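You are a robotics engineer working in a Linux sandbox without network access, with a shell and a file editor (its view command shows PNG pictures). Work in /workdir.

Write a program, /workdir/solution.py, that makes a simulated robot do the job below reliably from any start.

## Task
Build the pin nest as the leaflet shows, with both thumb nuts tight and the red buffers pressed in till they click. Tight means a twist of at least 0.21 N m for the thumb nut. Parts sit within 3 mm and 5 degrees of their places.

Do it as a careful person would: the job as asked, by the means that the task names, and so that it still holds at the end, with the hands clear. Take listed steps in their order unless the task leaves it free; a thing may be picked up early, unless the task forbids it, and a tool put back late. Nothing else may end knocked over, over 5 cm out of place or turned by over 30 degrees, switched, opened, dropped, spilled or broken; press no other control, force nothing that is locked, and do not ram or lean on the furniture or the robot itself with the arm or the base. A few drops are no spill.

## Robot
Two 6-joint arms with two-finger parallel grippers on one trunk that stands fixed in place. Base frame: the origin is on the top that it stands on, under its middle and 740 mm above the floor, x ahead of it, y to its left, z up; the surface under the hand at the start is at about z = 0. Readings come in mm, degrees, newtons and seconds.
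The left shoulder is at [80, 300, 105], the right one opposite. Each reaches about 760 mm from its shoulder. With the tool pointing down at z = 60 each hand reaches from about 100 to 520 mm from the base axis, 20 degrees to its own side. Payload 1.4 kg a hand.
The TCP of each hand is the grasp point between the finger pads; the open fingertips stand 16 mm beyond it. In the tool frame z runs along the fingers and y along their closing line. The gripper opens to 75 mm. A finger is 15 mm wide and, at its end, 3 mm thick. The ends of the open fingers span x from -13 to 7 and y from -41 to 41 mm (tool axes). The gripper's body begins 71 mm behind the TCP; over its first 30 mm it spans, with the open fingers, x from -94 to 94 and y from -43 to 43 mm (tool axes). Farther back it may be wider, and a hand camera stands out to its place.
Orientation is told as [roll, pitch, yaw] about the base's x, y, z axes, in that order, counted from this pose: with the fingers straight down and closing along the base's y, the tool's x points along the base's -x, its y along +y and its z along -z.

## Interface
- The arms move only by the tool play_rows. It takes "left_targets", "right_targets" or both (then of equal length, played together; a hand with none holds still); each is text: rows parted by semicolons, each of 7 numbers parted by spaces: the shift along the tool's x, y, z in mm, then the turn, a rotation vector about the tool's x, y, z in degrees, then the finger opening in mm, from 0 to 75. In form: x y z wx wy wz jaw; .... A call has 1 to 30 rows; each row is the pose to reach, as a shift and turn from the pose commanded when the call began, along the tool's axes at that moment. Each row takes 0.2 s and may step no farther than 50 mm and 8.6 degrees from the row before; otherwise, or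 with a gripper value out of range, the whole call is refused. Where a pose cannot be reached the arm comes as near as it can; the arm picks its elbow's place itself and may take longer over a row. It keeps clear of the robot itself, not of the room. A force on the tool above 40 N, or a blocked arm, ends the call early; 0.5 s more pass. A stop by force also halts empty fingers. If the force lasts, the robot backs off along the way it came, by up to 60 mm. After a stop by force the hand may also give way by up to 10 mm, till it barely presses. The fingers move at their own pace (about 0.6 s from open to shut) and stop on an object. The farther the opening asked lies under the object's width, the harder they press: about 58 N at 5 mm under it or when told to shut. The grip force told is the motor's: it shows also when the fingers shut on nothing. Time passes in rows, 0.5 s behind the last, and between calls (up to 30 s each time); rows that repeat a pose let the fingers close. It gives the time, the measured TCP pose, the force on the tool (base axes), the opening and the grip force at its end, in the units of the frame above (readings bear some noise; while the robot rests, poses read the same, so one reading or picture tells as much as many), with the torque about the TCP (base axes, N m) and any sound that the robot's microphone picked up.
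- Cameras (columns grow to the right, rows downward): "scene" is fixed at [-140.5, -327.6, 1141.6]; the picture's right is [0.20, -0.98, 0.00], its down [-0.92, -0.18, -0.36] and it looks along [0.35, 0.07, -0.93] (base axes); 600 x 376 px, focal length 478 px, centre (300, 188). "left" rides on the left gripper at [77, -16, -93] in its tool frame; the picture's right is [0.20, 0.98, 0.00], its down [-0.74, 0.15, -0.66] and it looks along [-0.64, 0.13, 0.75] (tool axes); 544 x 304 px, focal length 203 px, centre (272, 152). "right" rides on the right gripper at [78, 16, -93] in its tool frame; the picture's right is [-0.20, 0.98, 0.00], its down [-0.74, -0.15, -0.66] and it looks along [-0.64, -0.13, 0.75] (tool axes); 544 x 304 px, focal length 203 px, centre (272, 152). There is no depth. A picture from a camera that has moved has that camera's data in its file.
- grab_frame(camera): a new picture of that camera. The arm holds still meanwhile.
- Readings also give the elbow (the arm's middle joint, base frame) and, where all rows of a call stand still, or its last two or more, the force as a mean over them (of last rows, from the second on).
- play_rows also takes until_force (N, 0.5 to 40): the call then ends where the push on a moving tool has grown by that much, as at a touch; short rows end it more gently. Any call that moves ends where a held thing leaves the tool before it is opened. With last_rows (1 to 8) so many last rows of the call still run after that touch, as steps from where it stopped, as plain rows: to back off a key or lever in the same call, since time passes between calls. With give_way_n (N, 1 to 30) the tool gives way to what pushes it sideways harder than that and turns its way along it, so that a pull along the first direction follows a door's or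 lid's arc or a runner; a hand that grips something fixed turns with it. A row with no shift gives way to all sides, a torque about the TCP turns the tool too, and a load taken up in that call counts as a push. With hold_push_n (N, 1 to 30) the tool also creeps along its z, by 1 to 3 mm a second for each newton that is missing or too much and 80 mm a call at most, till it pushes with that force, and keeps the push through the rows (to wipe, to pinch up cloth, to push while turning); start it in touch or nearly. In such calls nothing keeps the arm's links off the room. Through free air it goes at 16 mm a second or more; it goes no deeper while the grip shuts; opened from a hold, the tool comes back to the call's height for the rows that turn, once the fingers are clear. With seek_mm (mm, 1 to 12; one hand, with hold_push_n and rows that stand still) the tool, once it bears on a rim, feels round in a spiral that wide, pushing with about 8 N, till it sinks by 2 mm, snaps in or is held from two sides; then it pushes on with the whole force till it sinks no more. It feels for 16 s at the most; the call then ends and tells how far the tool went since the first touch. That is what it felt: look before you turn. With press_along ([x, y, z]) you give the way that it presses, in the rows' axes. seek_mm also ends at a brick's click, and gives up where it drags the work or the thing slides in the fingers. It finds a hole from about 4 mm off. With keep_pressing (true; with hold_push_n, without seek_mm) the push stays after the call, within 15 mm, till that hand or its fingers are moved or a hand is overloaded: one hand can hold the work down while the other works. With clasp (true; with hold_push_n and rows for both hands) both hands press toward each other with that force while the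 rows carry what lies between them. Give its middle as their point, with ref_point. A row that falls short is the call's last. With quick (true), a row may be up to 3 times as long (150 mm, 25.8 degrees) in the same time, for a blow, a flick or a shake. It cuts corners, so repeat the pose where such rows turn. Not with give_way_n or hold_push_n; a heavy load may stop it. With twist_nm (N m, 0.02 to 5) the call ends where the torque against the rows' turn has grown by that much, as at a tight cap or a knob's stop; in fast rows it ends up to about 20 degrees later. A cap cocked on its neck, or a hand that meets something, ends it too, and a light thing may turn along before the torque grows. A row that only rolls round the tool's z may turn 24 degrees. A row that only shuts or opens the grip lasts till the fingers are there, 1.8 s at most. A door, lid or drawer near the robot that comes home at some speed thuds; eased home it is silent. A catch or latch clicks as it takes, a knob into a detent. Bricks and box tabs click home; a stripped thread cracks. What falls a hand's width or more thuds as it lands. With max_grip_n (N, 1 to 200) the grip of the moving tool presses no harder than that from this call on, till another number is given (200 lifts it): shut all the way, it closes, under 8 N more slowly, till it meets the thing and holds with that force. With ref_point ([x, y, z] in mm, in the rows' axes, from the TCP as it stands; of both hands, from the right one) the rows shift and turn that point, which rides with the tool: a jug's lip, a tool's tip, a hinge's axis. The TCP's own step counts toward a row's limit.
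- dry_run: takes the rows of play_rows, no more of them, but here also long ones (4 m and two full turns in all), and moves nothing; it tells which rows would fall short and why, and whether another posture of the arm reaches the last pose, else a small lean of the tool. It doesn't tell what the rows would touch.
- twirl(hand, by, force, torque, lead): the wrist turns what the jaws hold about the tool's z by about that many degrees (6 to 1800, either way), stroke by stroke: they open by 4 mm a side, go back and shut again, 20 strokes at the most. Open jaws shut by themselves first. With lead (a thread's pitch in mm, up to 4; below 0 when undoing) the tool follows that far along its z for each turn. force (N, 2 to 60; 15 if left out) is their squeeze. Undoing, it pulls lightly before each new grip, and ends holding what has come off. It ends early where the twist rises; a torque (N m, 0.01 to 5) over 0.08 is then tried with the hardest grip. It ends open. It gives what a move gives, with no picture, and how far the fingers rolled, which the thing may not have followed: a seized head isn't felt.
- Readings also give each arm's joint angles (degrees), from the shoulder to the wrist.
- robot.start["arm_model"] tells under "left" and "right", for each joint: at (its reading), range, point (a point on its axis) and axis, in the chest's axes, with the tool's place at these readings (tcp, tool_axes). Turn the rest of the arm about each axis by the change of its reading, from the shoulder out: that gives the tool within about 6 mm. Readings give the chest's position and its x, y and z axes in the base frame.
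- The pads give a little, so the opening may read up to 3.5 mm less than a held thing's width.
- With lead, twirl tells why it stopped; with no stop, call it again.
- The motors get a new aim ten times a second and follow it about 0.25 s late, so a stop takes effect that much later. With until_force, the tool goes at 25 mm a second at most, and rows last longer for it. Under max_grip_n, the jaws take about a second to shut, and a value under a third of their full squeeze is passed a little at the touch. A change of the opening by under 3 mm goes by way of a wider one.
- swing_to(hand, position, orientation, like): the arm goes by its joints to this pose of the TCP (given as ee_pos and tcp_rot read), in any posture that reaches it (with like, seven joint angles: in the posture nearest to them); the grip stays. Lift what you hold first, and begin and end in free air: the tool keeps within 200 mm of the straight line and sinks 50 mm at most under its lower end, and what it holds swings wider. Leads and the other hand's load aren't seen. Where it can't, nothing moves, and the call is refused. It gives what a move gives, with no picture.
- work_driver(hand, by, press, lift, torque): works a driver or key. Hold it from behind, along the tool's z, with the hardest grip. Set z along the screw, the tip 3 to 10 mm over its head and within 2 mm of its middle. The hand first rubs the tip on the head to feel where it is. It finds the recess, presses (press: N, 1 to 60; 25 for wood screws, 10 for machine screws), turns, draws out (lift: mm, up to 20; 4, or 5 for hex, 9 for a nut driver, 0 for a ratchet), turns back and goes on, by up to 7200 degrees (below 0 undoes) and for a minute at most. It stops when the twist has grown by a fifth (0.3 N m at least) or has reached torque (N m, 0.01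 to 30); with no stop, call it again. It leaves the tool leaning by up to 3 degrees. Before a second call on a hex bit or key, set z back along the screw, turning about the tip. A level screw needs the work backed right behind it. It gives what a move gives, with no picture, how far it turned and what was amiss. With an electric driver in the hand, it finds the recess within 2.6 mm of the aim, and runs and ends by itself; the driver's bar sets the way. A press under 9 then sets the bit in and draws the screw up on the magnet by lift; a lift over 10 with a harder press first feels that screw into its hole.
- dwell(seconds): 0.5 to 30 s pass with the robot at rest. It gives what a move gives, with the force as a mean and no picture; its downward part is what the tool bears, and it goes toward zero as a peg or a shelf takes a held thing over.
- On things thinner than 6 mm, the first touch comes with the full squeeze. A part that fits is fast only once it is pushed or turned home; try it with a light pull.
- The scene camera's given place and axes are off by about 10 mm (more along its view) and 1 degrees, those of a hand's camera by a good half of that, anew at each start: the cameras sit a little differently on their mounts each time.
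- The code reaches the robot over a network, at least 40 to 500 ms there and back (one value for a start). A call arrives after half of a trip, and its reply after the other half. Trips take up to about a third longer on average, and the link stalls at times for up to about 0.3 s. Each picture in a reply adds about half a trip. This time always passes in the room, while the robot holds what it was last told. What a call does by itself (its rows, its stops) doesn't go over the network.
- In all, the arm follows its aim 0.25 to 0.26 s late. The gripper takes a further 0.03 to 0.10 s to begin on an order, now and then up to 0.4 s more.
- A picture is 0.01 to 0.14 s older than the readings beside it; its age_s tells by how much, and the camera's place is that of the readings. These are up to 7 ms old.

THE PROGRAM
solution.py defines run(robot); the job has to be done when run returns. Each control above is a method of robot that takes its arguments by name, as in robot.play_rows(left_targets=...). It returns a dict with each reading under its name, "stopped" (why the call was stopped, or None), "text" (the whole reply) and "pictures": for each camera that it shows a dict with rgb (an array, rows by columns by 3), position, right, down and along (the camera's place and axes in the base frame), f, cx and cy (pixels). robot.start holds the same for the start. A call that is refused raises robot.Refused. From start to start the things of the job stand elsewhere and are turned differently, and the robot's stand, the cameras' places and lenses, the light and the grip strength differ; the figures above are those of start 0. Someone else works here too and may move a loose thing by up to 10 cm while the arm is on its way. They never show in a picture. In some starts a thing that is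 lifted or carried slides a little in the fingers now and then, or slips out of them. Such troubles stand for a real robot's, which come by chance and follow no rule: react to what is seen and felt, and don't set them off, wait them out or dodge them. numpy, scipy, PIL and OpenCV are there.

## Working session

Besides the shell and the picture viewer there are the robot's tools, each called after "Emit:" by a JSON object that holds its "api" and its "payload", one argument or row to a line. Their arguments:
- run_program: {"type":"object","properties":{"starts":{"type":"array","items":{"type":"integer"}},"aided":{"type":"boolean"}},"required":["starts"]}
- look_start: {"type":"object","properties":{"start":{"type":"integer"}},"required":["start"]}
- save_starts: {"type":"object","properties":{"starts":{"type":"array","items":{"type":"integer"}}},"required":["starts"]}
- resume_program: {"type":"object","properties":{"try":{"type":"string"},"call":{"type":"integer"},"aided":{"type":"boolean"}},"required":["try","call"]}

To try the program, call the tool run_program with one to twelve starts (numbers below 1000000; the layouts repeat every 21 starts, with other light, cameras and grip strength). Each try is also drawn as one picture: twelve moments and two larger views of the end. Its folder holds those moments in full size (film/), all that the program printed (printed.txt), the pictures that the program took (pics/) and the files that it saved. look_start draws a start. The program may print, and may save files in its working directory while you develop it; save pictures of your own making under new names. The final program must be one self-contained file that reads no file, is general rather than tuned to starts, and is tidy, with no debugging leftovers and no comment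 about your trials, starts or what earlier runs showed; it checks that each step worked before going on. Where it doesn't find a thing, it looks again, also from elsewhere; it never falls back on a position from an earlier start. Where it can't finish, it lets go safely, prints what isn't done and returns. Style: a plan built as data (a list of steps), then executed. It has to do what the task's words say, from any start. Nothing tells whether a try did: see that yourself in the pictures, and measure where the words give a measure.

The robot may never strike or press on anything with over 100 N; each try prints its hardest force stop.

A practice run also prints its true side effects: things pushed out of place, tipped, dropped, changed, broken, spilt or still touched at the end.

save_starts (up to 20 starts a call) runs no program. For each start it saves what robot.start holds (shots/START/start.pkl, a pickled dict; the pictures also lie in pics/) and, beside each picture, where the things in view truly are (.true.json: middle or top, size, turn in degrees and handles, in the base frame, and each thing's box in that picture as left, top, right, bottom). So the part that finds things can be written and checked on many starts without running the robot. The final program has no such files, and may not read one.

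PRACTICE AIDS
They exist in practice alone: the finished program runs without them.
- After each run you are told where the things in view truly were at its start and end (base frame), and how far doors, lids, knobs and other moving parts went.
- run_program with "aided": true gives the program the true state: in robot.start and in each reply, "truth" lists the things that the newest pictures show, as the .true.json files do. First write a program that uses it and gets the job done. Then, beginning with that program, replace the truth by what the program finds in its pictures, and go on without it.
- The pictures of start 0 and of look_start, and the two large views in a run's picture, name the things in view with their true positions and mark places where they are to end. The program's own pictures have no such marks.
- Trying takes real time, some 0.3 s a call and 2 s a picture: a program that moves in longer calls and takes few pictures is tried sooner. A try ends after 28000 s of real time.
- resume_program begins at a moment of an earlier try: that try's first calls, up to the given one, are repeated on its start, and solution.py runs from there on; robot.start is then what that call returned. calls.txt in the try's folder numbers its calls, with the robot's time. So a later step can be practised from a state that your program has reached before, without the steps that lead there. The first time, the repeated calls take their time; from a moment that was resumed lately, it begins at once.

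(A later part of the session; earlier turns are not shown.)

```bash
cd /workdir && cat src/i_job.py exp/dbg.py exp/e6.py build.py
```

```text
# ---------------------------------------------------------------- handling parts

# Where a part goes on the base, and the heights at which its foot meets its hole or stud and comes to rest.
Seat = namedtuple("Seat", "kind spot entry rest")
RELAY_COST = 120


def stood_up(place, foot):
    """The same pose turned upright by the shortest way, with its foot at the given point."""
    axis = np.cross(place[:3, 2], UP)
    return pose(foot, rot_vector(unit(axis) * lean_of(place)) @ place[:3, :3])


def shape_of(kind):
    return KEEPER if kind == "keeper" else KINDS[kind].shape


class Workshop:
    def __init__(self, robot):
        self.robot = robot
        self.hands = [Hand(robot, name) for name in SIDES]
        self.scene = Scene([hand.model for hand in self.hands])
        self.fitted = {}

    def look_round(self):
        views = survey(self.hands)
        if not self.scene.calibrate(views):
            raise Trouble("the base is not in sight")
        self.scene.things += find_parts(views, {name: kind.count for name, kind in KINDS.items()}, self.scene.things)
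        self.scene.map_clutter(views)

    def loose(self, kind):
        return [thing for thing in self.scene.named(kind) if thing not in self.fitted.values()]

    def travel(self, hand, tool, ignore=(), pace=42):
        for other in self.hands:
            if other is not hand and np.abs(other.joints - PARKED).max() > 5:
                other.follow(find_way(other, self.scene, PARKED), rest=0, pause=1)
        if hand.follow(find_way(hand, self.scene, hand.model.joints(tool), ignore), pace, pause=1):
            raise Trouble(f"the {hand.name} hand was stopped on its way: {hand.reply['stopped']}")

    def see_part(self, view, thing):
        """Where a loose part is in this view."""
        others = self.scene.besides(thing)
        shifts = table_shifts(9, 1.5)
        scores = np.nan_to_num(view.shifted_scores(thing.shape, thing.pose, shifts)) - length(shifts) / 100
        start = nudged(thing.pose, np.r_[shifts[scores.argmax()], 0, 0, 0])
        doubt = resting_doubt(thing.pose, 5) + view.doubt_at(thing.place)
        fit = fit_outline([view], thing.shape, thing.pose, doubt, (3, 3, 2, 2), others, start)
        trace("part", view, thing.shape, fit, thing.pose, others)
        return fit

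    def see_base(self, view):
        """Where the base is in this view."""
        scene, base = self.scene, self.scene.base
        others = scene.besides(base)
        fit = fit_outline([view], BASE, base.pose, 4 * view.doubt_at(base.place), (6, 4, 3, 2, 2), others)
        trace("base", view, BASE, fit, base.pose, others)
        if fit.score < 0.5:
            raise Trouble("the base is not where it was")
        return fit.pose

    def see_held(self, hand, view, sideways=1.5, upward=2.5, others=()):
        """Update where the held part sits in the fingers."""
        tool, thing = hand.tool, hand.held
        guess = tool @ hand.grip
        to_part = lever(guess[:3, 3] - out_of(tool, [0, 0, 8]))
        axes = np.kron(np.eye(2), tool[:3, :3])
        doubt = to_part @ (axes @ spread(0.1, 0.1, 0.1, 0.7, 4, 1) @ axes.T + spread(sideways, sideways, upward, 0, 0, 0)) @ to_part.T
        fit = fit_outline([view], thing.shape, guess, doubt, (8, 6, 4, 3, 2, 2), others)
        trace("held", view, thing.shape, fit, guess, others)
        if fit.score < 0.45:
            raise Trouble(f"the {thing.kind} is not in the fingers as it was")
        hand.grip, thing.pose = inverse(tool) @ fit.pose, fit.pose

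    def seat_stance(self, hand, seat, grip):
        shape = shape_of(seat.kind)
        if shape is NUT and lean_of(grip @ pose(axes=FINGERS_DOWN)) > 6:
            return Stance(np.inf, None)
        place = self.scene.base.pose @ pose((*seat.spot, seat.rest))
        return best_stance(hand, self.scene, shape, place, grip, HOLDS[shape].width + 6, SAFE_HEIGHT - seat.rest, [hand.held])

    def choose(self, seat):
        """The hand, the part and the tool pose with which to begin on a seat."""
        shape, options = shape_of(seat.kind), []
        hold = HOLDS[shape]
        for hand, (effort, grip) in itertools.product(self.hands, grips_for(shape)):
            effort += min(self.seat_stance(hand, seat, grip).cost, RELAY_COST)
            for thing in self.loose(seat.kind):
                if lean_of(thing.pose) < 20 and effort + 6 < min([option[0] for option in options], default=np.inf):
                    stance = best_stance(hand, self.scene, shape, thing.pose, grip, hold.opening, hold.hover, [thing])
                    options.append((effort + stance.cost, hand, thing, stance.tool))
        cost, *choice = min(options, key=lambda option: option[0], default=[np.inf])
        print("   chose", cost, choice and (choice[0].name, choice[1].place, lean_of(choice[2] @ pose(axes=FINGERS_DOWN))))
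        if cost == np.inf:
            raise Trouble(f"no {seat.kind} is in reach")
        return choice

    def pick(self, hand, thing, tool, force=200):
        hold = HOLDS[thing.shape]
        relative = inverse(thing.pose) @ tool
        hand.jaw = hold.opening
        self.travel(hand, raised(tool, hold.hover))
        fit = self.see_part(hand.look(), thing)
        if fit.score < 0.45:
            raise Trouble(f"the {thing.kind} is not where it was")
        thing.pose = fit.pose
        tool = thing.pose @ relative
        hand.slide(raised(tool, 5))
        hand.settle(tool, [0, 0, hold.depth], 2)
        hand.set_jaw(0, max_grip_n=force)
        print("   width", hand.opening, hand.reply[hand.name + "_gripper_force"])
        if abs(hand.opening + 1 - hold.width) > 3.5:
            raise Trouble(f"the fingers missed the {thing.kind}")
        hand.held, hand.grip = thing, inverse(hand.tool) @ thing.pose
        hand.grip[1, 3] -= into(hand.tool, out_of(thing.pose, out_of(relative, [0, 0, hold.depth])))[1]
        self.see_held(hand, hand.look(), 2, 0.5)
        print("   grip", hand.grip[:3, 3], hand.grip[:3, 2])

    def let_go(self, hand, opening, rise):
        thing = hand.held
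        thing.pose = hand.tool @ hand.grip
        hand.set_jaw(opening)
        hand.held = None
        hand.slide(raised(hand.tool, rise))

    def set_aside(self, hand, seat):
        """Stand the held part on the table where a hand can take it in a grip that suits its seat."""
        thing, scene = hand.held, self.scene
        shape, hold = thing.shape, HOLDS[thing.shape]
        takers = [(effort + self.seat_stance(taker, seat, grip).cost, taker, grip) for taker in self.hands for effort, grip in grips_for(shape)]
        takers = sorted((taker for taker in takers if taker[0] < np.inf), key=lambda taker: taker[0])[:3]
        options = []
        for effort, taker, grip in takers:
            def strain(spot):
                return sum((length(spot - arm_foot(one.side)) - 330) ** 2 for one in (hand, taker))
            for spot in sorted(scene.free_spots(shape.reach * (shape is KEEPER) + 35, [thing]), key=strain)[:40:3]:
                giving = best_stance(hand, scene, shape, pose(spot), hand.grip, hold.opening, hold.hover, [thing])
                if giving.cost < np.inf:
                    taking = best_stance(taker, scene, shape, pose(spot), grip, hold.opening, hold.hover, [thing])
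                    options.append((effort + giving.cost + taking.cost, giving.tool))
        cost, tool = min(options, key=lambda option: option[0], default=(np.inf, None))
        if cost == np.inf:
            raise Trouble(f"there is no room to set the {thing.kind} down")
        self.set_down(hand, tool)

    def set_down(self, hand, tool):
        thing, hold = hand.held, HOLDS[hand.held.shape]
        foot = out_of(tool, hand.grip[:3, 3])
        self.travel(hand, raised(tool, 25))
        self.see_held(hand, hand.look())
        goal = stood_up(thing.pose, foot) @ inverse(hand.grip)
        hand.slide(raised(goal, 5), 10)
        hand.settle(raised(goal, 5), hand.grip[:3, 3], 2)
        hand.press(raised(goal, -1), hand.grip[:3, 3], WEIGHTS[thing.shape] + 1)
        self.let_go(hand, hold.opening, hold.hover)
        thing.pose = stood_up(thing.pose, thing.place * [1, 1, 0])
        thing.pose = self.see_part(hand.look(), thing).pose

    def fetch(self, seat):
        """Get a part for a seat into a hand that can put it there."""
        for _ in range(3):
            hand, thing, tool = self.choose(seat)
            self.pick(hand, thing, tool)
            stance = self.seat_stance(hand, seat, hand.grip)
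            if stance.cost < np.inf:
                return hand, stance.tool
            self.set_aside(hand, seat)
        raise Trouble(f"the {seat.kind} cannot be brought to its place")

    def sight(self, hand, seat, **doubts):
        """Look at the held part and the base; tells the point at which the part's foot enters its seat."""
        view = hand.look()
        self.see_held(hand, view, **doubts)
        entry = out_of(self.see_base(view), (*seat.spot, seat.entry))
        print("   foot from entry", hand.held.place - entry, hand.held.pose[:2, 2] / DEG)
        return entry

    def engage(self, hand, tool, seat):
        """Bring the held part's foot into the mouth of its hole or over the top of its stud; tells that point."""
        thing = hand.held
        self.travel(hand, raised(tool, SAFE_HEIGHT - seat.rest))
        entry = self.sight(hand, seat)
        for _ in range(5):
            goal = stood_up(thing.pose, entry + 5 * UP) @ inverse(hand.grip)
            hand.slide(goal, 14)
            hand.settle(goal, hand.grip[:3, 3], 2.5)
            entry = self.sight(hand, seat, sideways=0.7, upward=0.7)
            foot = hand.grip[:3, 3]
            hand.trim(foot, entry)
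            hand.land(foot, entry, 11)
            print("   landed", out_of(hand.tool, foot) - entry)
            entry = self.sight(hand, seat, sideways=0.7, upward=0.7)
            miss = thing.place - entry
            if miss[2] < -2.5 and length(miss[:2]) < 2:
                return entry
            hand.slide(raised(hand.tool, 6), 10)
        raise Trouble(f"the {thing.kind} does not find its place")

    def lower(self, hand, seat, entry, force):
        goal = stood_up(hand.tool @ hand.grip, entry - (seat.entry - seat.rest) * UP) @ inverse(hand.grip)
        hand.press(goal, hand.grip[:3, 3], force)
        print("   lowered", out_of(hand.tool, hand.grip[:3, 3]) - entry, hand.force, extra(hand.reply))

    def confirm(self, hand, seat, thing):
        """Check in a new picture that a part sits in its seat."""
        view = hand.look()
        place = self.scene.base.pose @ pose((*seat.spot, seat.rest))
        thing.pose = place
        seen = self.see_base(view) @ pose((*seat.spot, seat.rest))
        others = self.scene.besides(thing)
        fit = fit_outline([view], thing.shape, seen, spread(0.5, 0.5, 3, 1.5, 1.5, 0.3), (5, 4, 3, 2, 2), others)
        trace("seated", view, thing.shape, fit, seen, others)
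        if fit.score < 0.4 or length(step_between(seen, fit.pose)[:3]) > 2:
            raise Trouble(f"the {thing.kind} does not sit in its place")
        self.fitted[seat] = thing

    def fit_loosely(self, seat):
        hand, tool = self.fetch(seat)
        thing = hand.held
        self.lower(hand, seat, self.engage(hand, tool, seat), WEIGHTS[thing.shape] + 2)
        self.let_go(hand, HOLDS[thing.shape].width + 7, 45)
        self.confirm(hand, seat, thing)


Step = namedtuple("Step", "name action seat")
PLAN = [
    Step("brass pin", Workshop.fit_loosely, Seat("brass pin", PIN_PLACES[0], 18, 6)),
    *[Step(f"steel pin {k}", Workshop.fit_loosely, Seat("steel pin", spot, 18, 6)) for k, spot in enumerate(PIN_PLACES[1:], 1)],
    *[Step(f"sleeve {k}", Workshop.fit_loosely, Seat("sleeve", spot, 48, 18)) for k, spot in enumerate(STUD_PLACES, 1)],
]
import pickle,time,os,io,sys
np.set_printoptions(precision=2,suppress=True,linewidth=190)
TRACE=[0]
def trace(tag,view,shape,fit,guess,others):
    TRACE[0]+=1
    print('   #%d %s score %.2f seen %.2f moved'%(TRACE[0],tag,fit.score,fit.seen),step_between(guess,fit.pose))
    im=cv2.resize(np.ascontiguousarray(view.rgb[...,::-1]),None,fx=2,fy=2,interpolation=cv2.INTER_CUBIC)
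    for u in view.outline(shape,fit.pose,others)[1]: cv2.circle(im,tuple(np.round(u*2+.5).astype(int).tolist()),1,(0,255,0),-1)
    cv2.imwrite('t%03d_%s.jpg'%(TRACE[0],tag),im)
class Spy:
    def __init__(s,robot,n=0): s.r,s.n,s.start,s.Refused,s.truth,s.log=robot,n,robot.start,robot.Refused,None,[]
    def __getattr__(s,name):
        f=getattr(s.r,name)
        def g(**k):
            r=f(**k);s.n+=1;s.last=r
            if name=='grab_frame': s.truth=r.get('truth')
            return r
        return g
def tell(w,kind,near=None):
    for t in w.robot.truth or []:
        if kind in t['name'] and (near is None or length(np.array(t['centre'][:2])-near[:2])<45): print('   truth',t['name'],t['centre'],t['tilt'])
def extra(reply):
    keys=('time','left_','right_','chest')
    return ' | '.join(l for l in reply['text'].split('\n') if l.strip() and not l.startswith(keys))
def shapes(): return {k:v for k,v in globals().items() if isinstance(v,(Turned,Plate))}
def save(w,name):
    ids={id(v):k for k,v in shapes().items()};ids[id(w.robot)]='robot'
    class P(pickle.Pickler):
        def persistent_id(s,o):
            if isinstance(o,View): return ('view',id(o),o.model,o.joints,o.error,o.camera)
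            if isinstance(o,Sighting): return ('tuple','Sighting',*o)
            if isinstance(o,type) and o.__name__ in globals() and globals()[o.__name__] is o: return ('class',o.__name__)
            return ids.get(id(o))
    with open(name,'wb') as f: pickle.dump(w.robot.n,f);P(f).dump(w)
    print('saved',name,'at call',w.robot.n)
def restore(robot,name):
    views={}
    class U(pickle.Unpickler):
        def persistent_load(s,k):
            if k=='robot': return spy
            if isinstance(k,str): return globals()[k]
            if k[0]=='class': return globals()[k[1]]
            if k[0]=='tuple': return globals()[k[1]](*k[2:])
            if k[1] not in views:
                v=views[k[1]]=View.__new__(View);v.model,v.joints,v.error,v.camera=k[2:]
            return views[k[1]]
    with open(name if name[0]=='/' else '/workdir/runs/'+name,'rb') as f:
        spy=Spy(robot,pickle.load(f));return U(f).load()
def run(robot):
    w=Workshop(Spy(robot));w.look_round();save(w,'s0.pkl')
    for t in w.scene.things[5:]: print(t.kind,t.middle.round(),end='; ')
    for k,step in enumerate(PLAN,1):
        print('\n==',step.name,'t',w.robot.last.get('time'),w.hands[1].reply['time'])
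        try: step.action(w,step.seat)
        except Trouble as e:
            print('TROUBLE',e);save(w,'trouble.pkl')
            if any(h.held for h in w.hands): break
        save(w,'s%d.pkl'%k)
    for h in w.hands: print(h.lags)
import glob,sys
src=''.join(open(f).read() for f in sorted(glob.glob('/workdir/src/[a-z]_*.py')))
open('/workdir/dev/lib.py','w').write(src)
if len(sys.argv)>1:
    open('/workdir/solution.py','w').write(src+''.join('\n\n'+open(f).read() for f in sys.argv[1:] if f!='final'))
```

```bash
cd /workdir && cat src/c_vision.py src/d_calibration.py
```

```text
# ---------------------------------------------------------------- pictures and outline fitting

RAY_STEPS = np.array([1.5, 3, 5, 8, 11, 15, 20, 25, 31, 38, 45, 53, 62, 72, 85, 100])[:, None, None]
Fit = namedtuple("Fit", "pose information score seen")


def sample(image, pixels):
    return cv2.remap(image, pixels.astype(np.float32), None, cv2.INTER_LINEAR, borderMode=cv2.BORDER_REPLICATE)


def tint_of(rgb):
    """Warmth, greenness and lightness of each pixel, such that the wooden table reads 1, 0, 0."""
    red, green, blue = np.moveaxis(np.log(cv2.GaussianBlur(rgb.astype(np.float32), (0, 0), 0.7) + 6), 2, 0)
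    tint = np.stack([red - blue, green - (red + blue) / 2, (red + green + blue) / 3], -1)
    woody = tint[(np.abs(tint[..., 0] - 0.55) < 0.27) & (np.abs(tint[..., 1] - 0.05) < 0.1) & (tint[..., 2] > 4)]
    wood = np.median(woody, 0) if len(woody) > 4000 else (0.5, 0.05, 4.75)
    tint[..., 0] /= wood[0]
    tint[..., 1] -= wood[1] * tint[..., 0]
    tint[..., 2] -= wood[2]
    return tint


def unlike_wood(tint):
    warmth, green = tint[..., 0], tint[..., 1]
    return np.maximum(np.maximum((0.85 - warmth) / 0.3, (warmth - 1.5) / 0.5), np.abs(green) / 0.08 - 1).clip(0, 1)


class Picture:
    """A camera picture with the pose of its camera and a mask of what the gripper leaves free."""

    def __init__(self, rgb, focal, camera, dark_inside=False):
        self.rgb, self.focal, self.camera, self.dark_inside = rgb, focal, camera, dark_inside
        self.centre = (np.array(rgb.shape[1::-1]) - 1) / 2
        smooth = cv2.GaussianBlur(16 * np.sqrt(rgb.astype(np.float32)), (0, 0), 0.7)
        self.slopes = [cv2.Sobel(smooth, cv2.CV_32F, *order) / 8 for order in ((1, 0), (0, 1))]
        self.free = np.zeros(rgb.shape[:2], np.uint8)
        self.free[2:-2, 2:-2] = 1
        self.tint = tint_of(rgb)

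    @property
    def eye(self):
        return self.camera[:3, 3]

    def project(self, points):
        local = into(self.camera, points)
        return local[..., :2] / np.maximum(local[..., 2:], 1e-3) * self.focal + self.centre

    def shows(self, pixels):
        rows, columns = self.free.shape
        pixels = (pixels + 0.5).clip(0, [columns - 1, rows - 1]).astype(int)
        return self.free[pixels[..., 1], pixels[..., 0]] > 0

    def mask_gripper(self, side, tool, jaw):
        corners = self.project(out_of(tool, finger_corners(side, jaw))).astype(np.int32)
        rows, columns = self.free.shape
        body = np.array([[88, 304], [88, 262], [165, 236], [465, 236], [465, 304]], np.int32)
        if side > 0:
            body[:, 0] = columns - 1 - body[:, 0]
        covered = np.zeros_like(self.free)
        for polygon in (body, corners[[0, 1, 2, 3, 6, 5, 4]], corners[[7, 8, 9, 10, 11, 14, 13, 12]]):
            cv2.fillPoly(covered, [polygon], 1)
        for base, far in (corners[[3, 6]], corners[[11, 14]]):
            cv2.fillConvexPoly(covered, np.array([base, far, (far[0], rows), (base[0], rows)], np.int32), 1)
        self.free &= 1 - cv2.dilate(covered, np.ones((5, 5), np.uint8))

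    def contour(self, shape, place):
        """The edge points of a shape that face the camera, with their pixels and normals."""
        eye = into(place, self.eye)
        edges = shape.edges(eye)
        if shape.reach:
            rays = edges[:, :3] + RAY_STEPS * unit(eye - edges[:, :3])
            edges = edges[shape.distance(rays).min(0) > -0.6]
        points = out_of(place, edges[:, :3])
        pixels = self.project(points)
        along = unit(self.project(points + 0.1 * edges[:, 3:] @ place[:3, :3].T) - pixels)
        return points, pixels, along[:, ::-1] * [1, -1]

    def outline(self, shape, place, others=()):
        """The part of a contour that nothing covers, and its share of the whole."""
        points, pixels, normals = self.contour(shape, place)
        clear = self.shows(pixels)
        sight = unit(self.eye - place[:3, 3])
        for other in others if clear.any() else ():
            offset = other.middle - place[:3, 3]
            if length(offset - np.clip(offset @ sight, 0, 100) * sight) < shape.reach + other.shape.reach:
                clear &= other.distance(points + RAY_STEPS * unit(self.eye - points)).min(0) > 0.5
        return points[clear], pixels[clear], normals[clear], clear.mean()

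    @cached_property
    def line_maps(self):
        """For eight directions, how clearly an edge runs that way near each pixel; -1 where nothing is shown."""
        along = [length(self.slopes[0] * np.cos(a) + self.slopes[1] * np.sin(a)) for a in np.arange(8) * np.pi / 8]
        clarity = [np.clip((along[k] - 0.7 * along[k - 4] - 1) / 6, 0, 1) for k in range(8)]
        cross = cv2.getStructuringElement(cv2.MORPH_CROSS, (3, 3))
        return np.int8([np.where(self.free, 100 * cv2.dilate(one.astype(np.float32), cross), -1) for one in clarity])

    def shifted_scores(self, shape, place, shifts):
        """How much of a contour lies on edges for each shift of it; NaN where too little is shown."""
        points, _, normals = self.contour(shape, place)
        keep = slice(None, None, max(len(points) // 60, 1))
        directions = np.round(np.arctan2(normals[keep, 1], normals[keep, 0]) * 8 / np.pi).astype(int) % 8
        pixels = (self.project(points[keep] + shifts[:, None]) + 0.5).clip(0, 2 * self.centre).astype(int)
        values = self.line_maps[directions, pixels[..., 1], pixels[..., 0]]
        shown = (values >= 0).sum(1)
        return np.where(shown > 0.55 * len(directions), values.clip(0).sum(1) / (100 * shown + 300), np.nan)

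    def edge_strength(self, pixels, normals):
        """Change of colour across each of the given lines, for pixels of shape (lines, samples, 2)."""
        across = sum(sample(self.slopes[k], pixels) * normals[:, k, None, None] for k in (0, 1))
        return -across.sum(2) / np.sqrt(3) if self.dark_inside else length(across)

    def nearest_edges(self, pixels, normals, reach):
        """Offset along each normal to the most likely edge, and that edge's strength."""
        offsets = np.arange(-reach - 0.5, reach + 0.6, 0.5)
        strength = self.edge_strength(pixels[:, None] + normals[:, None] * offsets[:, None], normals)
        before, here, after = strength[:, :-2], strength[:, 1:-1], strength[:, 2:]
        peaks = np.where((here > before) & (here >= after), np.maximum(here, 0), 0)
        best = (np.sqrt(peaks) * np.exp(-0.5 * (offsets[1:-1] / reach) ** 2)).argmax(1)
        a, b, c, peak = (values[np.arange(len(best)), best] for values in (before, here, after, peaks))
        return offsets[best + 1] + 0.25 * ((a - c) / np.minimum(a - 2 * b + c, -1e-6)).clip(-1, 1), peak

    def sensitivity(self, points, normals, origin):
        """How far each edge point moves along its normal for a step of its shape about `origin`."""
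        local = into(self.camera, points)
        depth = local[:, 2:]
        pull = np.hstack([normals, -np.sum(normals * local[:, :2], 1, keepdims=True) / depth]) * self.focal / depth
        pull = pull @ self.camera[:3, :3].T
        return np.hstack([pull, np.cross(points - origin, pull) * DEG])


def fit_outline(pictures, shape, guess, doubt, reaches=(4, 3, 2, 2), others=(), start=None):
    """Move a shape from `guess` (covariance `doubt`) till its outline lies on the edges in the pictures."""
    place, prior = guess if start is None else start, np.linalg.inv(doubt)
    for reach in reaches:
        rows, shares = [], []
        for picture in pictures:
            points, pixels, normals, share = picture.outline(shape, place, others)
            shares.append(share)
            if len(points) > 5:
                offsets, strength = picture.nearest_edges(pixels, normals, reach)
                rows.append(np.c_[picture.sensitivity(points, normals, place[:3, 3]), offsets, strength])
        if not rows:
            return Fit(guess, np.zeros((6, 6)), 0.0, 0.0)
        rows = np.vstack(rows)
        slopes, offsets, trust = rows[:, :6], rows[:, 6], np.clip((rows[:, 7] - 1.5) / 7, 0, 1)
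        step, astray = np.zeros(6), step_between(guess, place)
        for tolerance in np.array([1, 0.5, 0.3, 0.25]) * reach:
            weights = trust / (1 + ((offsets - slopes @ step) / tolerance) ** 2) / (0.4 * reach) ** 2
            information = slopes.T @ (slopes * weights[:, None])
            step = np.linalg.solve(information + prior, slopes.T @ (weights * offsets) - prior @ astray)
        place = nudged(place, step)
    score = np.mean(trust * np.exp(-0.5 * ((offsets - slopes @ step) / 0.8) ** 2))
    return Fit(place, information, float(score), float(max(shares)))


def table_shifts(reach, spacing):
    line = np.arange(-reach, reach + 0.01, spacing)
    shifts = np.stack(np.meshgrid(line, line, [0.0]), -1).reshape(-1, 3)
    return shifts[length(shifts) <= reach + 0.01]


# ---------------------------------------------------------------- calibration

BACKLASH = np.array([0.18, 0.06, 0.0, 0.08, 0.12, 0.2])
VIEW_DOUBT = spread(1.0, 1.0, 0.8, 0.2, 0.2, 0.2)
Sighting = namedtuple("Sighting", "view thing relative information")


class ArmModel:
    """Where an arm and its camera truly are for given joint readings.

    The terms are six joint offsets, the shift and tilt of the foot, the sag of four joints
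    and the step of the camera on its mount.
    """
    DEVIATIONS = np.array([1, 1, 2, 3, 2, 2.5, 10, 8, 5, 0.7, 0.7, 0.1, 0.25, 0.5, 1, 4, 4, 6, 0.5, 0.5, 0.5])

    def __init__(self, side, mount):
        self.side, self.told_mount, self.mount = side, mount, mount
        self.terms, self.deviations = np.zeros(21), self.DEVIATIONS.copy()

    def fit_mount(self, frames, jaw):
        """Find the camera on its mount from the outline of the fingers, which is the same in all frames."""
        grey = np.median([np.minimum(frame["rgb"].mean(2), 125) for frame in frames], 0)
        picture = Picture(np.dstack([grey] * 3), frames[0]["f"], self.told_mount, dark_inside=True)
        to_tcp = lever(-self.told_mount[:3, 3])
        fit = fit_outline([picture], Fingers(self.side, jaw), pose(), to_tcp @ spread(*self.DEVIATIONS[15:]) @ to_tcp.T,
                          (18, 14, 10, 6, 4, 3, 2, 2, 2))
        if fit.score > 0.6:
            self.mount = inverse(fit.pose) @ self.told_mount
            self.deviations[15:] = [0.1, 0.1, 0.1, 0.02, 0.02, 0.02]
        return fit.score > 0.6

    def foot(self, terms):
        return pose(arm_foot(self.side) + terms[6:9], rot_x(terms[9]) @ rot_y(terms[10])) @ pose(-arm_foot(self.side))

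    def bend(self, torques, terms):
        return terms[:6] + np.r_[0, terms[11:15], 0] * torques

    def tool(self, joints):
        bend = self.bend(weight_torques(self.side, joints), self.terms)
        return self.foot(self.terms) @ tool_at(self.side, joints + bend)

    def camera(self, joints):
        return self.tool(joints) @ nudged(self.mount, self.terms[15:])

    def joints(self, tool):
        """The readings at which the tool is truly at this pose."""
        true = joints_for(self.side, inverse(self.foot(self.terms)) @ tool)
        return true - self.bend(weight_torques(self.side, true - self.terms[:6]), self.terms)

    def camera_slopes(self, joints):
        """The camera's step per unit of each term."""
        camera, tool = self.camera(joints), self.tool(joints)
        by_joint = np.array([step_between(camera, self.camera(joints + 0.1 * row)) / 0.1 for row in np.eye(6)]).T
        by_foot = lever(camera[:3, 3] - arm_foot(self.side))[:, :5]
        by_sag = (by_joint * weight_torques(self.side, joints))[:, 1:5]
        return np.hstack([by_joint, by_foot, by_sag, np.kron(np.eye(2), tool[:3, :3])])


class View(Picture):
    """A hand camera's picture, tied to the joint readings it was taken at."""

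    def __init__(self, frame, model, joints, jaw):
        super().__init__(frame["rgb"], frame["f"], model.camera(joints))
        self.model, self.joints, self.error = model, joints, np.zeros(6)
        self.mask_gripper(model.side, model.tool(joints), jaw)

    def doubt_at(self, point, doubt=VIEW_DOUBT):
        """What the doubt in the camera's pose means for a thing at this point."""
        to_point = lever(point - self.eye)
        return to_point @ doubt @ to_point.T

    def sighting(self, thing, fit):
        floor = spread(0.3, 0.3, 0.5, 0.1, 0.1, 0.1)
        information = np.linalg.solve(np.eye(6) + fit.information @ floor, fit.information)
        return Sighting(self, thing, inverse(self.camera) @ fit.pose, information)


def resting_prior(thing):
    """What lying on the table says about a thing's pose: its step from there and the information on that."""
    axis = thing.pose[:3, 2]
    tilt = np.cross(UP, axis) / DEG
    height = KEEPER_REST if thing.shape is KEEPER else 0
    if lean_of(thing.pose) > 20:
        return np.zeros(6), np.linalg.inv(spread(30, 30, 5, 10, 10, 10))
    return np.r_[0, 0, thing.place[2] - height, tilt], np.linalg.inv(spread(100, 100, 0.3, 0.1, 0.1, 30))


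def adjust(models, sightings, rounds=4):
    """Fit the arms' terms, the views' own errors and the things' poses to all sightings at once."""
    views = list(dict.fromkeys(sighting.view for sighting in sightings))
    things = list(dict.fromkeys(sighting.thing for sighting in sightings))
    sizes = [21] * len(models) + [6] * (len(views) + len(things))
    slots = dict(zip([*models, *views, *things], np.split(np.arange(sum(sizes)), np.cumsum(sizes)[:-1])))
    for turn in range(rounds):
        normal, pull = np.zeros((sum(sizes), sum(sizes))), np.zeros(sum(sizes))

        def add(owners, slopes, miss, information):
            where = np.concatenate([slots[owner] for owner in owners])
            normal[np.ix_(where, where)] += slopes.T @ information @ slopes
            pull[where] -= slopes.T @ information @ miss

        for model in models:
            add([model], np.eye(21), model.terms, np.diag(model.deviations ** -2.0))
        for view in views:
            add([view], np.eye(6), view.error, np.linalg.inv(VIEW_DOUBT))
        for thing in things:
            add([thing], np.eye(6), *resting_prior(thing))
        camera_slopes = {view: view.model.camera_slopes(view.joints) for view in views}
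        for view, thing, relative, information in sightings:
            miss = step_between(thing.pose, view.camera @ relative)
            to_thing = lever(thing.place - view.eye)
            weight = 1 / (1 + miss @ information @ miss / 25) if turn else 1
            slopes = np.hstack([to_thing @ camera_slopes[view], to_thing, -np.eye(6)])
            add([view.model, view, thing], slopes, miss, weight * information)
        step = np.linalg.solve(normal, pull)
        for model in models:
            model.terms += step[slots[model]]
        for view in views:
            view.error = view.error + step[slots[view]]
            view.camera = nudged(view.model.camera(view.joints), view.error)
        for thing in things:
            thing.pose = nudged(thing.pose, step[slots[thing]])
```

```bash
cd /workdir && cat src/e_finding.py src/f_scene.py
```

```text
# ---------------------------------------------------------------- finding things

KEEPER_REST = 16.0
PLATES = {"base": BASE, "keeper": KEEPER, "holder": HOLDER}
ROUGH_VIEW_DOUBT = spread(12, 12, 8, 3, 3, 3)


class Grid:
    """Square cells over the part of the table that the hands can reach."""
    CORNER, SIZE = np.array([-120.0, -920.0]), np.array([800, 1840])

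    def __init__(self, cell):
        self.cell = cell
        self.shape = tuple(self.SIZE // cell)
        self.points = self.place(np.stack(np.indices(self.shape), -1))

    def place(self, cells):
        flat = self.CORNER + np.asarray(cells) * self.cell
        return np.concatenate([flat, 0 * flat[..., :1]], -1)

    def cells(self, points):
        cells = ((points[..., :2] - self.CORNER) / self.cell + 0.5).astype(int).clip(0, np.array(self.shape) - 1)
        return cells[..., 0], cells[..., 1]

    def seen_by(self, picture, height, slant=1.7):
        """A window of cells under a picture, the tint shown for each at this height, and where one is shown."""
        span = slant * picture.eye[2]
        (x0, x1), (y0, y1) = self.cells(picture.eye + [[-span], [span]])
        window = np.s_[x0:x1 + 1, y0:y1 + 1]
        points = (self.points + height * UP)[window]
        pixels = picture.project(points).clip(-10, 1000)
        return window, sample(picture.tint, pixels), picture.shows(pixels) & (length((points - picture.eye)[..., :2]) < span)


COARSE, FINE = Grid(5), Grid(2)


def plate_guess(view, shape):
    """Where a plate's footprint best matches what is not wood in one view."""
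    rest = KEEPER_REST * (shape is KEEPER)
    window, tint, shown = COARSE.seen_by(view, rest + shape.height / 2)
    likeness = (-0.8 - tint[..., 0]).clip(0, 0.5) * 2 if shape is KEEPER else unlike_wood(tint) * (tint[..., 0] > -1)
    evidence = np.zeros(COARSE.shape, np.float32)
    evidence[window] = shown * (2 * likeness - 1)
    patch = np.stack(np.indices((61, 61)) - 30, -1) * COARSE.cell
    best = (0, None)
    for yaw in range(-90, 90, 6):
        depth = shape.section.distance(*np.moveaxis(patch @ rot_z(yaw)[:2, :2], -1, 0))
        inner, outer = depth < -2, (depth > 5) & (depth < 20)
        match = cv2.filter2D(evidence, -1, (inner / inner.sum() - outer / outer.sum()) / 2, borderType=cv2.BORDER_CONSTANT)
        if match.max() > best[0]:
            best = match.max(), pose(COARSE.place(np.unravel_index(match.argmax(), match.shape)) + rest * UP, rot_z(yaw))
    return best


def spot_plate(view, shape):
    """Find a plate in a view whose camera pose is only roughly known."""
    match, guess = plate_guess(view, shape)
    if match < 0.5:
        return None
    doubt = view.doubt_at(guess[:3, 3], ROUGH_VIEW_DOUBT) + spread(10, 10, 1, 0.1, 0.1, 5)
    fit = fit_outline([view], shape, guess, doubt, (10, 8, 6, 4, 3, 2, 2))
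    return fit if fit.score > 0.62 and fit.seen > 0.5 else None


def turned_like(place, other, period):
    """The same pose of a symmetric plate, taken at the turn nearest to another one."""
    turn = heading(other[:, 0]) - heading(place[:, 0])
    return place @ pose(axes=rot_z(period * round(turn / period)))


def find_plates(views):
    """The plates that the views show, and the sightings that agree on them."""
    plates, sightings = {}, []
    for kind, shape in PLATES.items():
        fits = [(view, fit) for view in views if (fit := spot_plate(view, shape))]
        if not fits:
            continue
        groups = [[pair for pair in fits if length((pair[1].pose - fit.pose)[:3, 3]) < 70] for _, fit in fits]
        group = max(groups, key=lambda group: sum(fit.score - 0.5 for _, fit in group))
        plates[kind] = Thing(kind, shape, max((fit for _, fit in group), key=lambda fit: fit.score * fit.seen).pose)
        for view, fit in group:
            place = turned_like(fit.pose, plates[kind].pose, 90 if shape is HOLDER else 180)
            sightings.append(view.sighting(plates[kind], fit._replace(pose=place)))
    return plates, sightings


def sightings_of(things, views, others, slack):
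    """Sightings of known things in views whose poses are good to about `slack` times the usual doubt."""
    found = []
    for view, thing in itertools.product(views, things):
        rest = [other for other in others if other is not thing]
        if length(thing.place - view.eye) > 700 or view.outline(thing.shape, thing.pose, rest)[3] < 0.35:
            continue
        reaches = (6, 4, 3, 2, 2) if slack > 1 else (3, 2, 2)
        fit = fit_outline([view], thing.shape, thing.pose, view.doubt_at(thing.place) * (2 * slack) ** 2, reaches, rest)
        if fit.score > 0.55:
            found.append(view.sighting(thing, fit))
    return found


def lying(axis_height, droop):
    """Poses of a turned part on its side with its middle over the origin, one for each way it may point."""
    return lambda shape: [pose((0, 0, axis_height), rot_z(yaw) @ rot_y(90 + droop)) @ pose((0, 0, -shape.height / 2))
                          for yaw in range(0, 360, 12)]


def ramp(values, none, full):
    return np.clip((values - none) / (full - none), 0, 1)


Kind = namedtuple("Kind", "shape count colour colour_heights on_its_side")
KINDS = {
    "brass pin": Kind(PIN, 1, lambda t: ramp(t[..., 0], 1.3, 1.7) * ramp(t[..., 1], -0.12, -0.05),
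                      (30, 40, 50), lying(15.5, 9)),
    "steel pin": Kind(PIN, 6, lambda t: ramp(t[..., 0], 0.95, 0.65) * ramp(t[..., 0], -0.7, -0.3),
                      (45, 58, 68), lying(15.5, 9)),
    "sleeve": Kind(SLEEVE, 2, lambda t: ramp(t[..., 0], 0.8, 0.5) * ramp(t[..., 2], -0.5, -0.1),
                   (12,), lying(10, 0)),
    "nut": Kind(NUT, 2, lambda t: ramp(t[..., 0], 0.9, 0.6) * ramp(t[..., 2], 0.1, -0.25),
                (14,), lying(14, 0)),
    "buffer": Kind(BUFFER, 2, lambda t: ramp(t[..., 0], 0.8, 1.2) * ramp(t[..., 1], -0.12, -0.25),
                   (20, 26), lying(9, 0)),
}


def robot_parts():
    feet = [pose(arm_foot(side) * [1, 1, 0]) for side in SIDES.values()]
    return ([Thing("mounting plate", MOUNTING_PLATE, foot) for foot in feet]
            + [Thing("arm", ARM_FOOT, foot) for foot in feet] + [Thing("mast", MAST, pose())])


def floor_under(points, things):
    """Height of the table, or of a plate among the things, under each point."""
    floor = np.zeros(points.shape[:-1])
    for thing in things:
        if thing.shape in (HOLDER, MOUNTING_PLATE):
            x, y, _ = np.moveaxis(into(thing.pose, points), -1, 0)
            on_it = (np.abs(x) < thing.shape.outline[:, 0].max()) & (np.abs(y) < thing.shape.outline[:, 1].max())
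            floor[on_it] = thing.shape.height
    return floor


def fused(views, feature, heights):
    """Mean over the views of a feature of the tint that they show for each cell, and how many show it."""
    total, count = np.zeros(FINE.shape), np.zeros(FINE.shape)
    for view in views:
        window, tint, shown = FINE.seen_by(view, heights)
        total[window] += feature(tint) * shown
        count[window] += shown
    return total / np.maximum(count, 1), count


def blurred(cells, radius):
    return cv2.GaussianBlur(cells.astype(np.float32), (0, 0), radius / FINE.cell)


def near_views(views, point, most=7):
    inside = [view for view in views if np.all(np.abs(view.project(point) - view.centre) < view.centre + 40)]
    return sorted(inside, key=lambda view: length(view.eye - point) + 200 * (not view.shows(view.project(point))))[:most]


def upper_mean(scores):
    """Mean of the better part of the scores along the first axis, as some views may be blocked."""
    ranked = -np.sort(-scores, 0)
    weights = np.isfinite(ranked) * np.exp(-np.arange(len(ranked)) / 3).reshape(-1, *[1] * (ranked.ndim - 1))
    return np.nansum(ranked * weights, 0) / (weights.sum(0) + 0.1)


def sweep(views, shape, rests, points, most):
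    """The best poses of a shape, tried in each of its resting poses at each of the points."""
    scores, postures = np.zeros(len(points)), np.zeros(len(points), int)
    tiles = points[:, :2] // 80 @ [1000, 1]
    for tile in np.unique(tiles):
        members = np.flatnonzero(tiles == tile)
        centre = points[members].mean(0)
        chosen = near_views(views, centre, 7 if len(rests) == 1 else 4)
        if chosen:
            tried = upper_mean(np.array([[view.shifted_scores(shape, pose(centre) @ rest, points[members] - centre)
                                          for rest in rests] for view in chosen]))
            scores[members], postures[members] = tried.max(0), tried.argmax(0)
    found = []
    while len(found) < most and scores.max(initial=0) > 0.25:
        best = scores.argmax()
        found.append(pose(points[best]) @ rests[postures[best]])
        scores[length(points - points[best]) < 0.7 * shape.radius] = 0
    return found


def resting_doubt(place, shift):
    """Covariance for a part that rests on something and may be `shift` off."""
    if lean_of(place) < 20:
        return spread(shift, shift, 0.7, 0.3, 0.3, 0.3)
    return spread(shift, shift, 2.5, 4, 4, 8)


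def colour_match(view, kind, place):
    """How much of the part's surface has its colour in a view."""
    shape = kind.shape
    radii = 0.7 * np.interp(kind.colour_heights, shape.profile[:, 1], shape.profile[:, 0])
    spots = np.vstack([ring_points((0, 0, z), radius, 9)[:, :3] for z, radius in zip(kind.colour_heights, radii)])
    pixels = view.project(out_of(place, spots))
    shown = view.shows(pixels)
    return kind.colour(sample(view.tint, pixels[None])[0])[shown].mean() if shown.any() else 0.0


def wood_around(view, shape, place):
    """How much of the ground round a part is bare table in a view."""
    pixels = view.project(ring_points(out_of(place, shape.height / 2 * UP) * [1, 1, 0], shape.radius + 8, 6)[:, :3])
    return np.mean(1 - unlike_wood(sample(view.tint, pixels[None])))


def judge(views, kind, place, others):
    """How surely the views show a part at this pose, from 0 to 1."""
    on_table = floor_under(place[:3, 3][None], others)[0] == 0
    scores = [np.nan]
    for view in views:
        fit = fit_outline([view], kind.shape, place, view.doubt_at(place[:3, 3]), (2, 2), others)
        if fit.seen > 0.45:
            ground = ramp(wood_around(view, kind.shape, place), -0.25, 0.25) if on_table else 0.9
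            scores.append(fit.score * ground * ramp(colour_match(view, kind, fit.pose), 0.05, 0.6))
    return float(upper_mean(np.array(scores)))


def find_parts(views, wanted, known, region=True):
    """Look for loose parts in the views: `wanted` tells how many of each kind, `known` what else is there."""
    floor = floor_under(FINE.points, known)
    foreign, count = fused(views, unlike_wood, 12)
    in_reach = np.min([length(FINE.points - arm_foot(side)) for side in SIDES.values()], 0) < 640
    vacant = region & in_reach & (count > 0) & ((blurred(foreign, 20) < 0.7) | (floor > 0))
    vacant[::2, ::2] = vacant[1::2, 1::2] = False
    found = []
    for on_its_side, (name, number) in itertools.product((False, True), wanted.items()):
        kind = KINDS[name]
        number -= sum(thing.kind == name for thing in found)
        if number <= 0:
            continue
        others = [*known, *found]
        rests = kind.on_its_side(kind.shape) if on_its_side else [pose()]
        heights = [kind.shape.radius] if on_its_side else kind.colour_heights
        coloured = blurred(np.mean([fused(views, kind.colour, floor[..., None] + z)[0] for z in heights], 0), 4)
        cells = vacant & (coloured > (0.45 if on_its_side else 0.25))
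        points = FINE.points[cells] + floor[cells, None] * UP
        for other in others:
            points = points[other.distance(points + 9 * UP) > 0.45 * kind.shape.radius]
        candidates = []
        for guess in sweep(views, kind.shape, rests, points, number + 10):
            chosen = near_views(views, guess[:3, 3])
            place = fit_outline(chosen, kind.shape, guess, resting_doubt(guess, 3), (3, 3, 2, 2), others).pose
            candidates.append((judge(chosen, kind, place, others), Thing(name, kind.shape, place)))
        for sureness, thing in sorted(candidates, key=lambda candidate: -candidate[0]):
            if number and sureness > 0.55 and all(other.distance(thing.middle) > 4 for other in found):
                found.append(thing)
                number -= 1
    return found


# ---------------------------------------------------------------- what is known of the room

class Trouble(Exception):
    """A step did not work."""


class Scene:
    """The things on the table, and a height map of whatever else stands there."""

    def __init__(self, models):
        self.models, self.things, self.sightings = models, robot_parts(), []
        self.base = None
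        self.clutter, self.surveyed = np.zeros(FINE.shape), np.zeros(FINE.shape, bool)

    def named(self, *kinds):
        return [thing for thing in self.things if thing.kind in kinds]

    def besides(self, *left_out):
        return [thing for thing in self.things if thing not in left_out]

    def calibrate(self, views):
        """Find the plates in the views and calibrate the arms on them; tells whether that worked."""
        plates, sightings = find_plates(views)
        if "base" not in plates or {sighting.view.model for sighting in sightings} != set(self.models):
            return False
        for slack in (3, 1, 0):
            adjust(self.models, sightings)
            for view in views:
                view.camera = nudged(view.model.camera(view.joints), view.error)
            if slack:
                sightings = sightings_of(plates.values(), views, self.things, slack)
        self.base = base = plates["base"]
        self.things += plates.values()
        ways = [base.pose, base.pose @ pose(axes=rot_z(180))]
        base.pose = max(ways, key=lambda way: sum(fit_outline([s.view], BASE, way, s.view.doubt_at(base.place), (2, 2)).score
                                                  for s in sightings if s.thing is base))
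        self.things += [Thing("stud", STUD, base.pose @ pose((*place, BASE.height))) for place in STUD_PLACES]
        if "keeper" in plates:
            self.things.append(Thing("plate rest", PLATE_REST, raised(plates["keeper"].pose, -KEEPER_REST)))
        self.sightings = sightings_of(plates.values(), views, self.things, 1)
        adjust(self.models, self.sightings)
        return True

    def map_clutter(self, views):
        """Give a height to all that is neither table nor a known thing: low if it is small, sloping up if large."""
        foreign, count = fused(views, unlike_wood, 12)
        self.surveyed = count > 0
        taken = (foreign > 0.75) & self.surveyed
        for thing in self.things:
            level = FINE.points + thing.middle[2] * UP * (thing.shape.height < 100) + UP
            taken &= thing.distance(level) > 14
        taken = cv2.morphologyEx(taken.astype(np.uint8), cv2.MORPH_OPEN, np.ones((4, 4), np.uint8))
        taken = cv2.morphologyEx(taken, cv2.MORPH_CLOSE, np.ones((9, 9), np.uint8))
        depth = cv2.distanceTransform(taken, cv2.DIST_L2, 5) * FINE.cell
        labels = cv2.connectedComponents(taken)[1]
        large = np.isin(labels, labels[depth > 62])
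        swept = np.min([length((FINE.points - arm_foot(side))[..., :2]) for side in SIDES.values()], 0) < 430
        self.clutter = np.where(large, np.minimum(2.9 * depth + 5, np.where(swept, 130, 270)), 30.0 * taken)
        self.clutter = cv2.dilate(self.clutter, np.ones((3, 3), np.uint8))

    def clearance(self, points, ignore=()):
        """The least distance of the points from the things and the clutter, up to 25 mm."""
        heights = self.clutter[FINE.cells(points)]
        least = np.min(np.where(heights > 0, points[:, 2] - heights, 25), initial=25)
        low, high = points.min(0), points.max(0)
        for thing in self.besides(*ignore):
            middle, span = thing.middle, thing.shape.reach + 25
            if np.all(middle > low - span) and np.all(middle < high + span):
                near = points[np.abs(points - middle).max(1) < span]
                least = np.min(thing.distance(near), initial=least)
        return float(least)

    def free_spots(self, radius, ignore=()):
        """Places on the table with bare wood all round them."""
        spots = np.array(list(itertools.product(range(130, 440, 25), range(-650, 651, 25), [0.0])))
        patch = table_shifts(radius, 12) + 5 * UP
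        return [spot for spot in spots if self.surveyed[FINE.cells(spot + patch)].all() and self.clearance(spot + patch, ignore) > 8]
```

```bash
cd /workdir && cat runs/015_start5/printed.txt | cut -c1-220 | head -60; sed -n 50,64p runs/015_start5/calls.txt | cut -c1-400; ls runs/015_start5
```

```text
saved s0.pkl at call 52
base [253. -50.   9.]; keeper [ 339. -304.   20.]; holder [245. 210.   9.]; stud [ 253. -145.   33.]; stud [254.  45.  33.]; plate rest [ 339. -304.    7.]; brass pin [291. 349.  36.]; steel pin [ 87. 178.  36.]; steel p
== brass pin t 94.0 94.0
   chose 17.879040073087943 ('left', array([291.01, 349.37,   0.63]), np.float64(9.84787981720695))
   #1 part score 0.76 seen 1.00 moved [-1.07  0.76 -0.41 -0.04 -0.11  0.  ]
   settle [ 0.25  2.   -2.88] [-0.42 -0.13  0.8  -1.17 -0.04 -0.44]
   settle [0.46 1.74 0.71] [-0.42 -0.09 -0.09 -0.04 -0.04 -0.04]
   width 26.9 49.9
   #2 held score 0.66 seen 0.67 moved [ 1.17  0.96 -0.33  0.42 -0.64 -0.04]
   grip [ 4.33  0.6  43.02] [-0.16 -0.   -0.99]
TROUBLE the left hand was stopped on its way: stopped in row 9 (left hand): the held thing left the tool; the commanded pose is now the measured one
saved trouble.pkl at call 59
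[[-0.72 -1.01 -0.87 -0.71 -0.78 -0.87]
 [-0.19 -0.04 -0.04 -0.02  0.   -0.02]
 [ 0.35  0.93  0.79  0.67  0.78  0.84]]
[[-0.45 -0.95 -0.85 -0.68 -0.78 -0.85]
 [ 0.    0.    0.    0.    0.    0.  ]
 [ 0.45  0.95  0.85  0.68  0.78  0.85]]
50 88.1 s play_rows
51 88.4 s grab_frame
52 94.0 s play_rows
53 121.7 s play_rows
54 122.0 s grab_frame
55 124.3 s play_rows
56 125.6 s play_rows
57 127.3 s play_rows
58 127.5 s grab_frame
59 131.1 s play_rows
calls.txt
film
film.png
pics
printed.txt
s0.pkl
solution.py
t001_part.jpg
t002_held.jpg
trouble.pkl
```

```bash
cd /workdir && cat runs/015_start16/printed.txt | cut -c1-170 | head -120
```

```text
saved s0.pkl at call 52
base [310. -54.   9.]; keeper [ 397. -317.   20.]; holder [303. 206.   9.]; stud [ 310. -149.   33.]; stud [311.  41.  33.]; plate rest [ 397. -317.    7.]; brass pin [10
== brass pin t 82.5 82.5
   chose 14.9844914339598 ('right', array([103.32,  22.  ,   1.39]), np.float64(0.20518702250973797))
   #1 part score 0.79 seen 1.00 moved [ 2.7  -1.33  0.36 -0.1  -0.2  -0.01]
   settle [ 2.19  1.01 -5.05] [ 0.04  0.41  0.56 -1.12  0.65 -0.4 ]
   settle [-0.98  0.36 -0.4 ] [ 0.04  0.03  0.04 -0.12 -0.25  0.05]
   width 26.8 54.1
   #2 held score 0.74 seen 0.66 moved [ 0.26 -1.77 -0.24 -0.08 -0.78 -0.  ]
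   grip [ 1.46 -0.54 43.91] [ 0.    0.01 -1.  ]
   #3 held score 0.83 seen 0.73 moved [-0.63 -0.19 -3.38  0.56 -0.8  -0.  ]
   #4 base score 0.83 seen 0.69 moved [-1.52  0.56  2.38 -0.05  0.03  0.41]
   foot from entry [ 1.08 -1.89 55.93] [-0.61 -0.13]
   settle [-1.4   1.36 -1.32] [ 0.19  0.21  0.03 -0.09 -0.21  0.1 ]
   #5 held score 0.78 seen 0.73 moved [ 0.22  0.13 -0.31  0.05  0.16  0.01]
   #6 base score 0.83 seen 0.62 moved [-2.35 -0.69  1.31 -0.06  0.3   0.49]
   foot from entry [2.78 0.11 7.4 ] [-0.09  0.02]
   trim [ 0.04 -0.51] [-0.76  0.65 -0.84  0.62]
   trim [-0.03  0.14] [-0.76  0.65 -0.73  0.66]
   landed [-1.63 -1.21 -9.13]
   #7 held score 0.80 seen 0.72 moved [-0.04 -0.06 -0.16 -0.09  0.16  0.  ]
   #8 base score 0.82 seen 0.63 moved [-3.27 -1.69  1.53 -0.1   0.47  0.48]
   foot from entry [-0.71 -0.04 -9.38] [2.47 1.5 ]
   lowered [  1.96   0.16 -11.3 ] [6.7 4.3 4. ] right joints allow a turn about the tool's z of: [100.0, -140.0]
   #9 base score 0.84 seen 0.70 moved [-0.84 -1.2   0.81 -0.1   0.23 -0.02]
   #10 seated score 0.82 seen 1.00 moved [-0.34 -0.06  2.21  0.25 -0.12  0.  ]
TROUBLE the brass pin does not sit in its place
saved trouble.pkl at call 69
saved s1.pkl at call 69

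== steel pin 1 t None 138.3
   chose 17.483304921318275 ('right', array([167.56,  17.14,   1.14]), np.float64(10.017724509877453))
   #11 part score 0.73 seen 1.00 moved [ 0.27 -0.97  1.07  0.03  0.19 -0.  ]
   settle [ 0.13  0.52 -3.45] [-0.18  0.09  0.7  -1.04 -0.44 -0.24]
   settle [ 0.74 -0.48 -0.31] [-0.1   0.09 -0.05  0.09  0.03 -0.24]
   width 26.8 54.6
   #12 held score 0.71 seen 0.72 moved [ 0.07 -1.3  -0.04  0.21 -0.31  0.04]
   grip [ 8.14 -0.46 42.92] [-0.17  0.01 -0.99]
   #13 held score 0.81 seen 0.71 moved [ 0.03  0.47  0.25  0.67 -0.24 -0.02]
   #14 base score 0.80 seen 0.49 moved [-0.34  2.42  1.71  0.45 -0.16  0.05]
   foot from entry [ 2.29 -1.42 61.03] [-0.35 -0.2 ]
   settle [-2.01  2.38 -1.63] [ 0.37  0.42 -0.23  0.02 -0.08  0.39]
   settle [ 0.06  0.38 -1.23] [-0.01  0.3  -0.15  0.02 -0.08 -0.02]
   #15 held score 0.77 seen 0.73 moved [-0.32  0.01 -0.15 -0.14  0.37 -0.05]
   #16 base score 0.81 seen 0.43 moved [ 1.08 -0.49  0.89  0.23 -0.11  0.31]
   foot from entry [-1.51  3.09  7.61] [0.18 0.02]
   trim [-0.05  0.84] [-0.7   0.67 -0.71  0.67]
   trim [-0.09 -0.15] [-0.7   0.67 -0.75  0.57]
   landed [-1.05 -1.99 -9.47]
   #17 held score 0.67 seen 0.72 moved [-0.22  0.16  0.07  0.21  0.13 -0.06]
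   #18 base score 0.78 seen 0.43 moved [ 0.66 -1.46  0.78  0.01 -0.23  0.2 ]
   foot from entry [-0.95 -0.54 -9.08] [1.17 2.34]
   lowered [ -1.59   0.13 -10.81] [3.6 6.1 4.6] right joints allow a turn about the tool's z of: [130.0, -110.0]
   #19 base score 0.84 seen 0.49 moved [ 0.72  0.61  0.62  0.24 -0.08  0.19]
   #20 seated score 0.71 seen 1.00 moved [-0.19 -0.13  2.03  0.18 -0.24 -0.  ]
TROUBLE the steel pin does not sit in its place
saved trouble.pkl at call 87
saved s2.pkl at call 87

== steel pin 2 t None 164.4
   chose 19.845752622712837 ('right', array([310.85, -12.18,   6.04]), np.float64(9.982189695997512))
   #21 part score 0.74 seen 1.00 moved [-0.25  0.99  1.87  0.26  0.25  0.  ]
   settle [ 0.78  1.59 -3.4 ] [-0.1   0.44  0.15 -0.68 -0.36 -0.02]
   settle [0.48 0.47 1.66] [-0.1  -0.22 -0.07 -0.02 -0.19 -0.02]
   width 26.8 53.9
   #22 held score 0.70 seen 0.69 moved [-0.91 -1.97 -0.06  0.62 -0.53  0.02]
   grip [ 7.49 -0.14 40.48] [-0.15  0.   -0.99]
TROUBLE the right hand was stopped on its way: stopped in row 9 (right hand): the held thing left the tool; the commanded pose is now the measured one
saved trouble.pkl at call 94
[[-0.45 -0.95 -0.85 -0.68 -0.78 -0.85]
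 [ 0.    0.    0.    0.    0.    0.  ]
 [ 0.45  0.95  0.85  0.68  0.78  0.85]]
[[-0.52 -0.92 -0.96 -0.71 -0.87 -0.82]
 [-0.05  0.05 -0.1  -0.02 -0.17  0.01]
 [ 0.42  1.02  0.77  0.67  0.53  0.85]]
```

```bash
cd /workdir && cat > solution.py <<'EOF'
def run(robot):
    for k in range(4):
        rows=";".join(f"{-1.0*i} 0 {-2.0*i} 0 0 0 0" for i in range(1,16))
        r=robot.play_rows(left_targets=rows)
        print(r['stopped'],r['left_ee_pos'],r['left_gripper_width'],r['left_gripper_force'],r['time'])
        if r['stopped']: break
    robot.grab_frame(camera='left')
EOF
```

```text
(no output)
```

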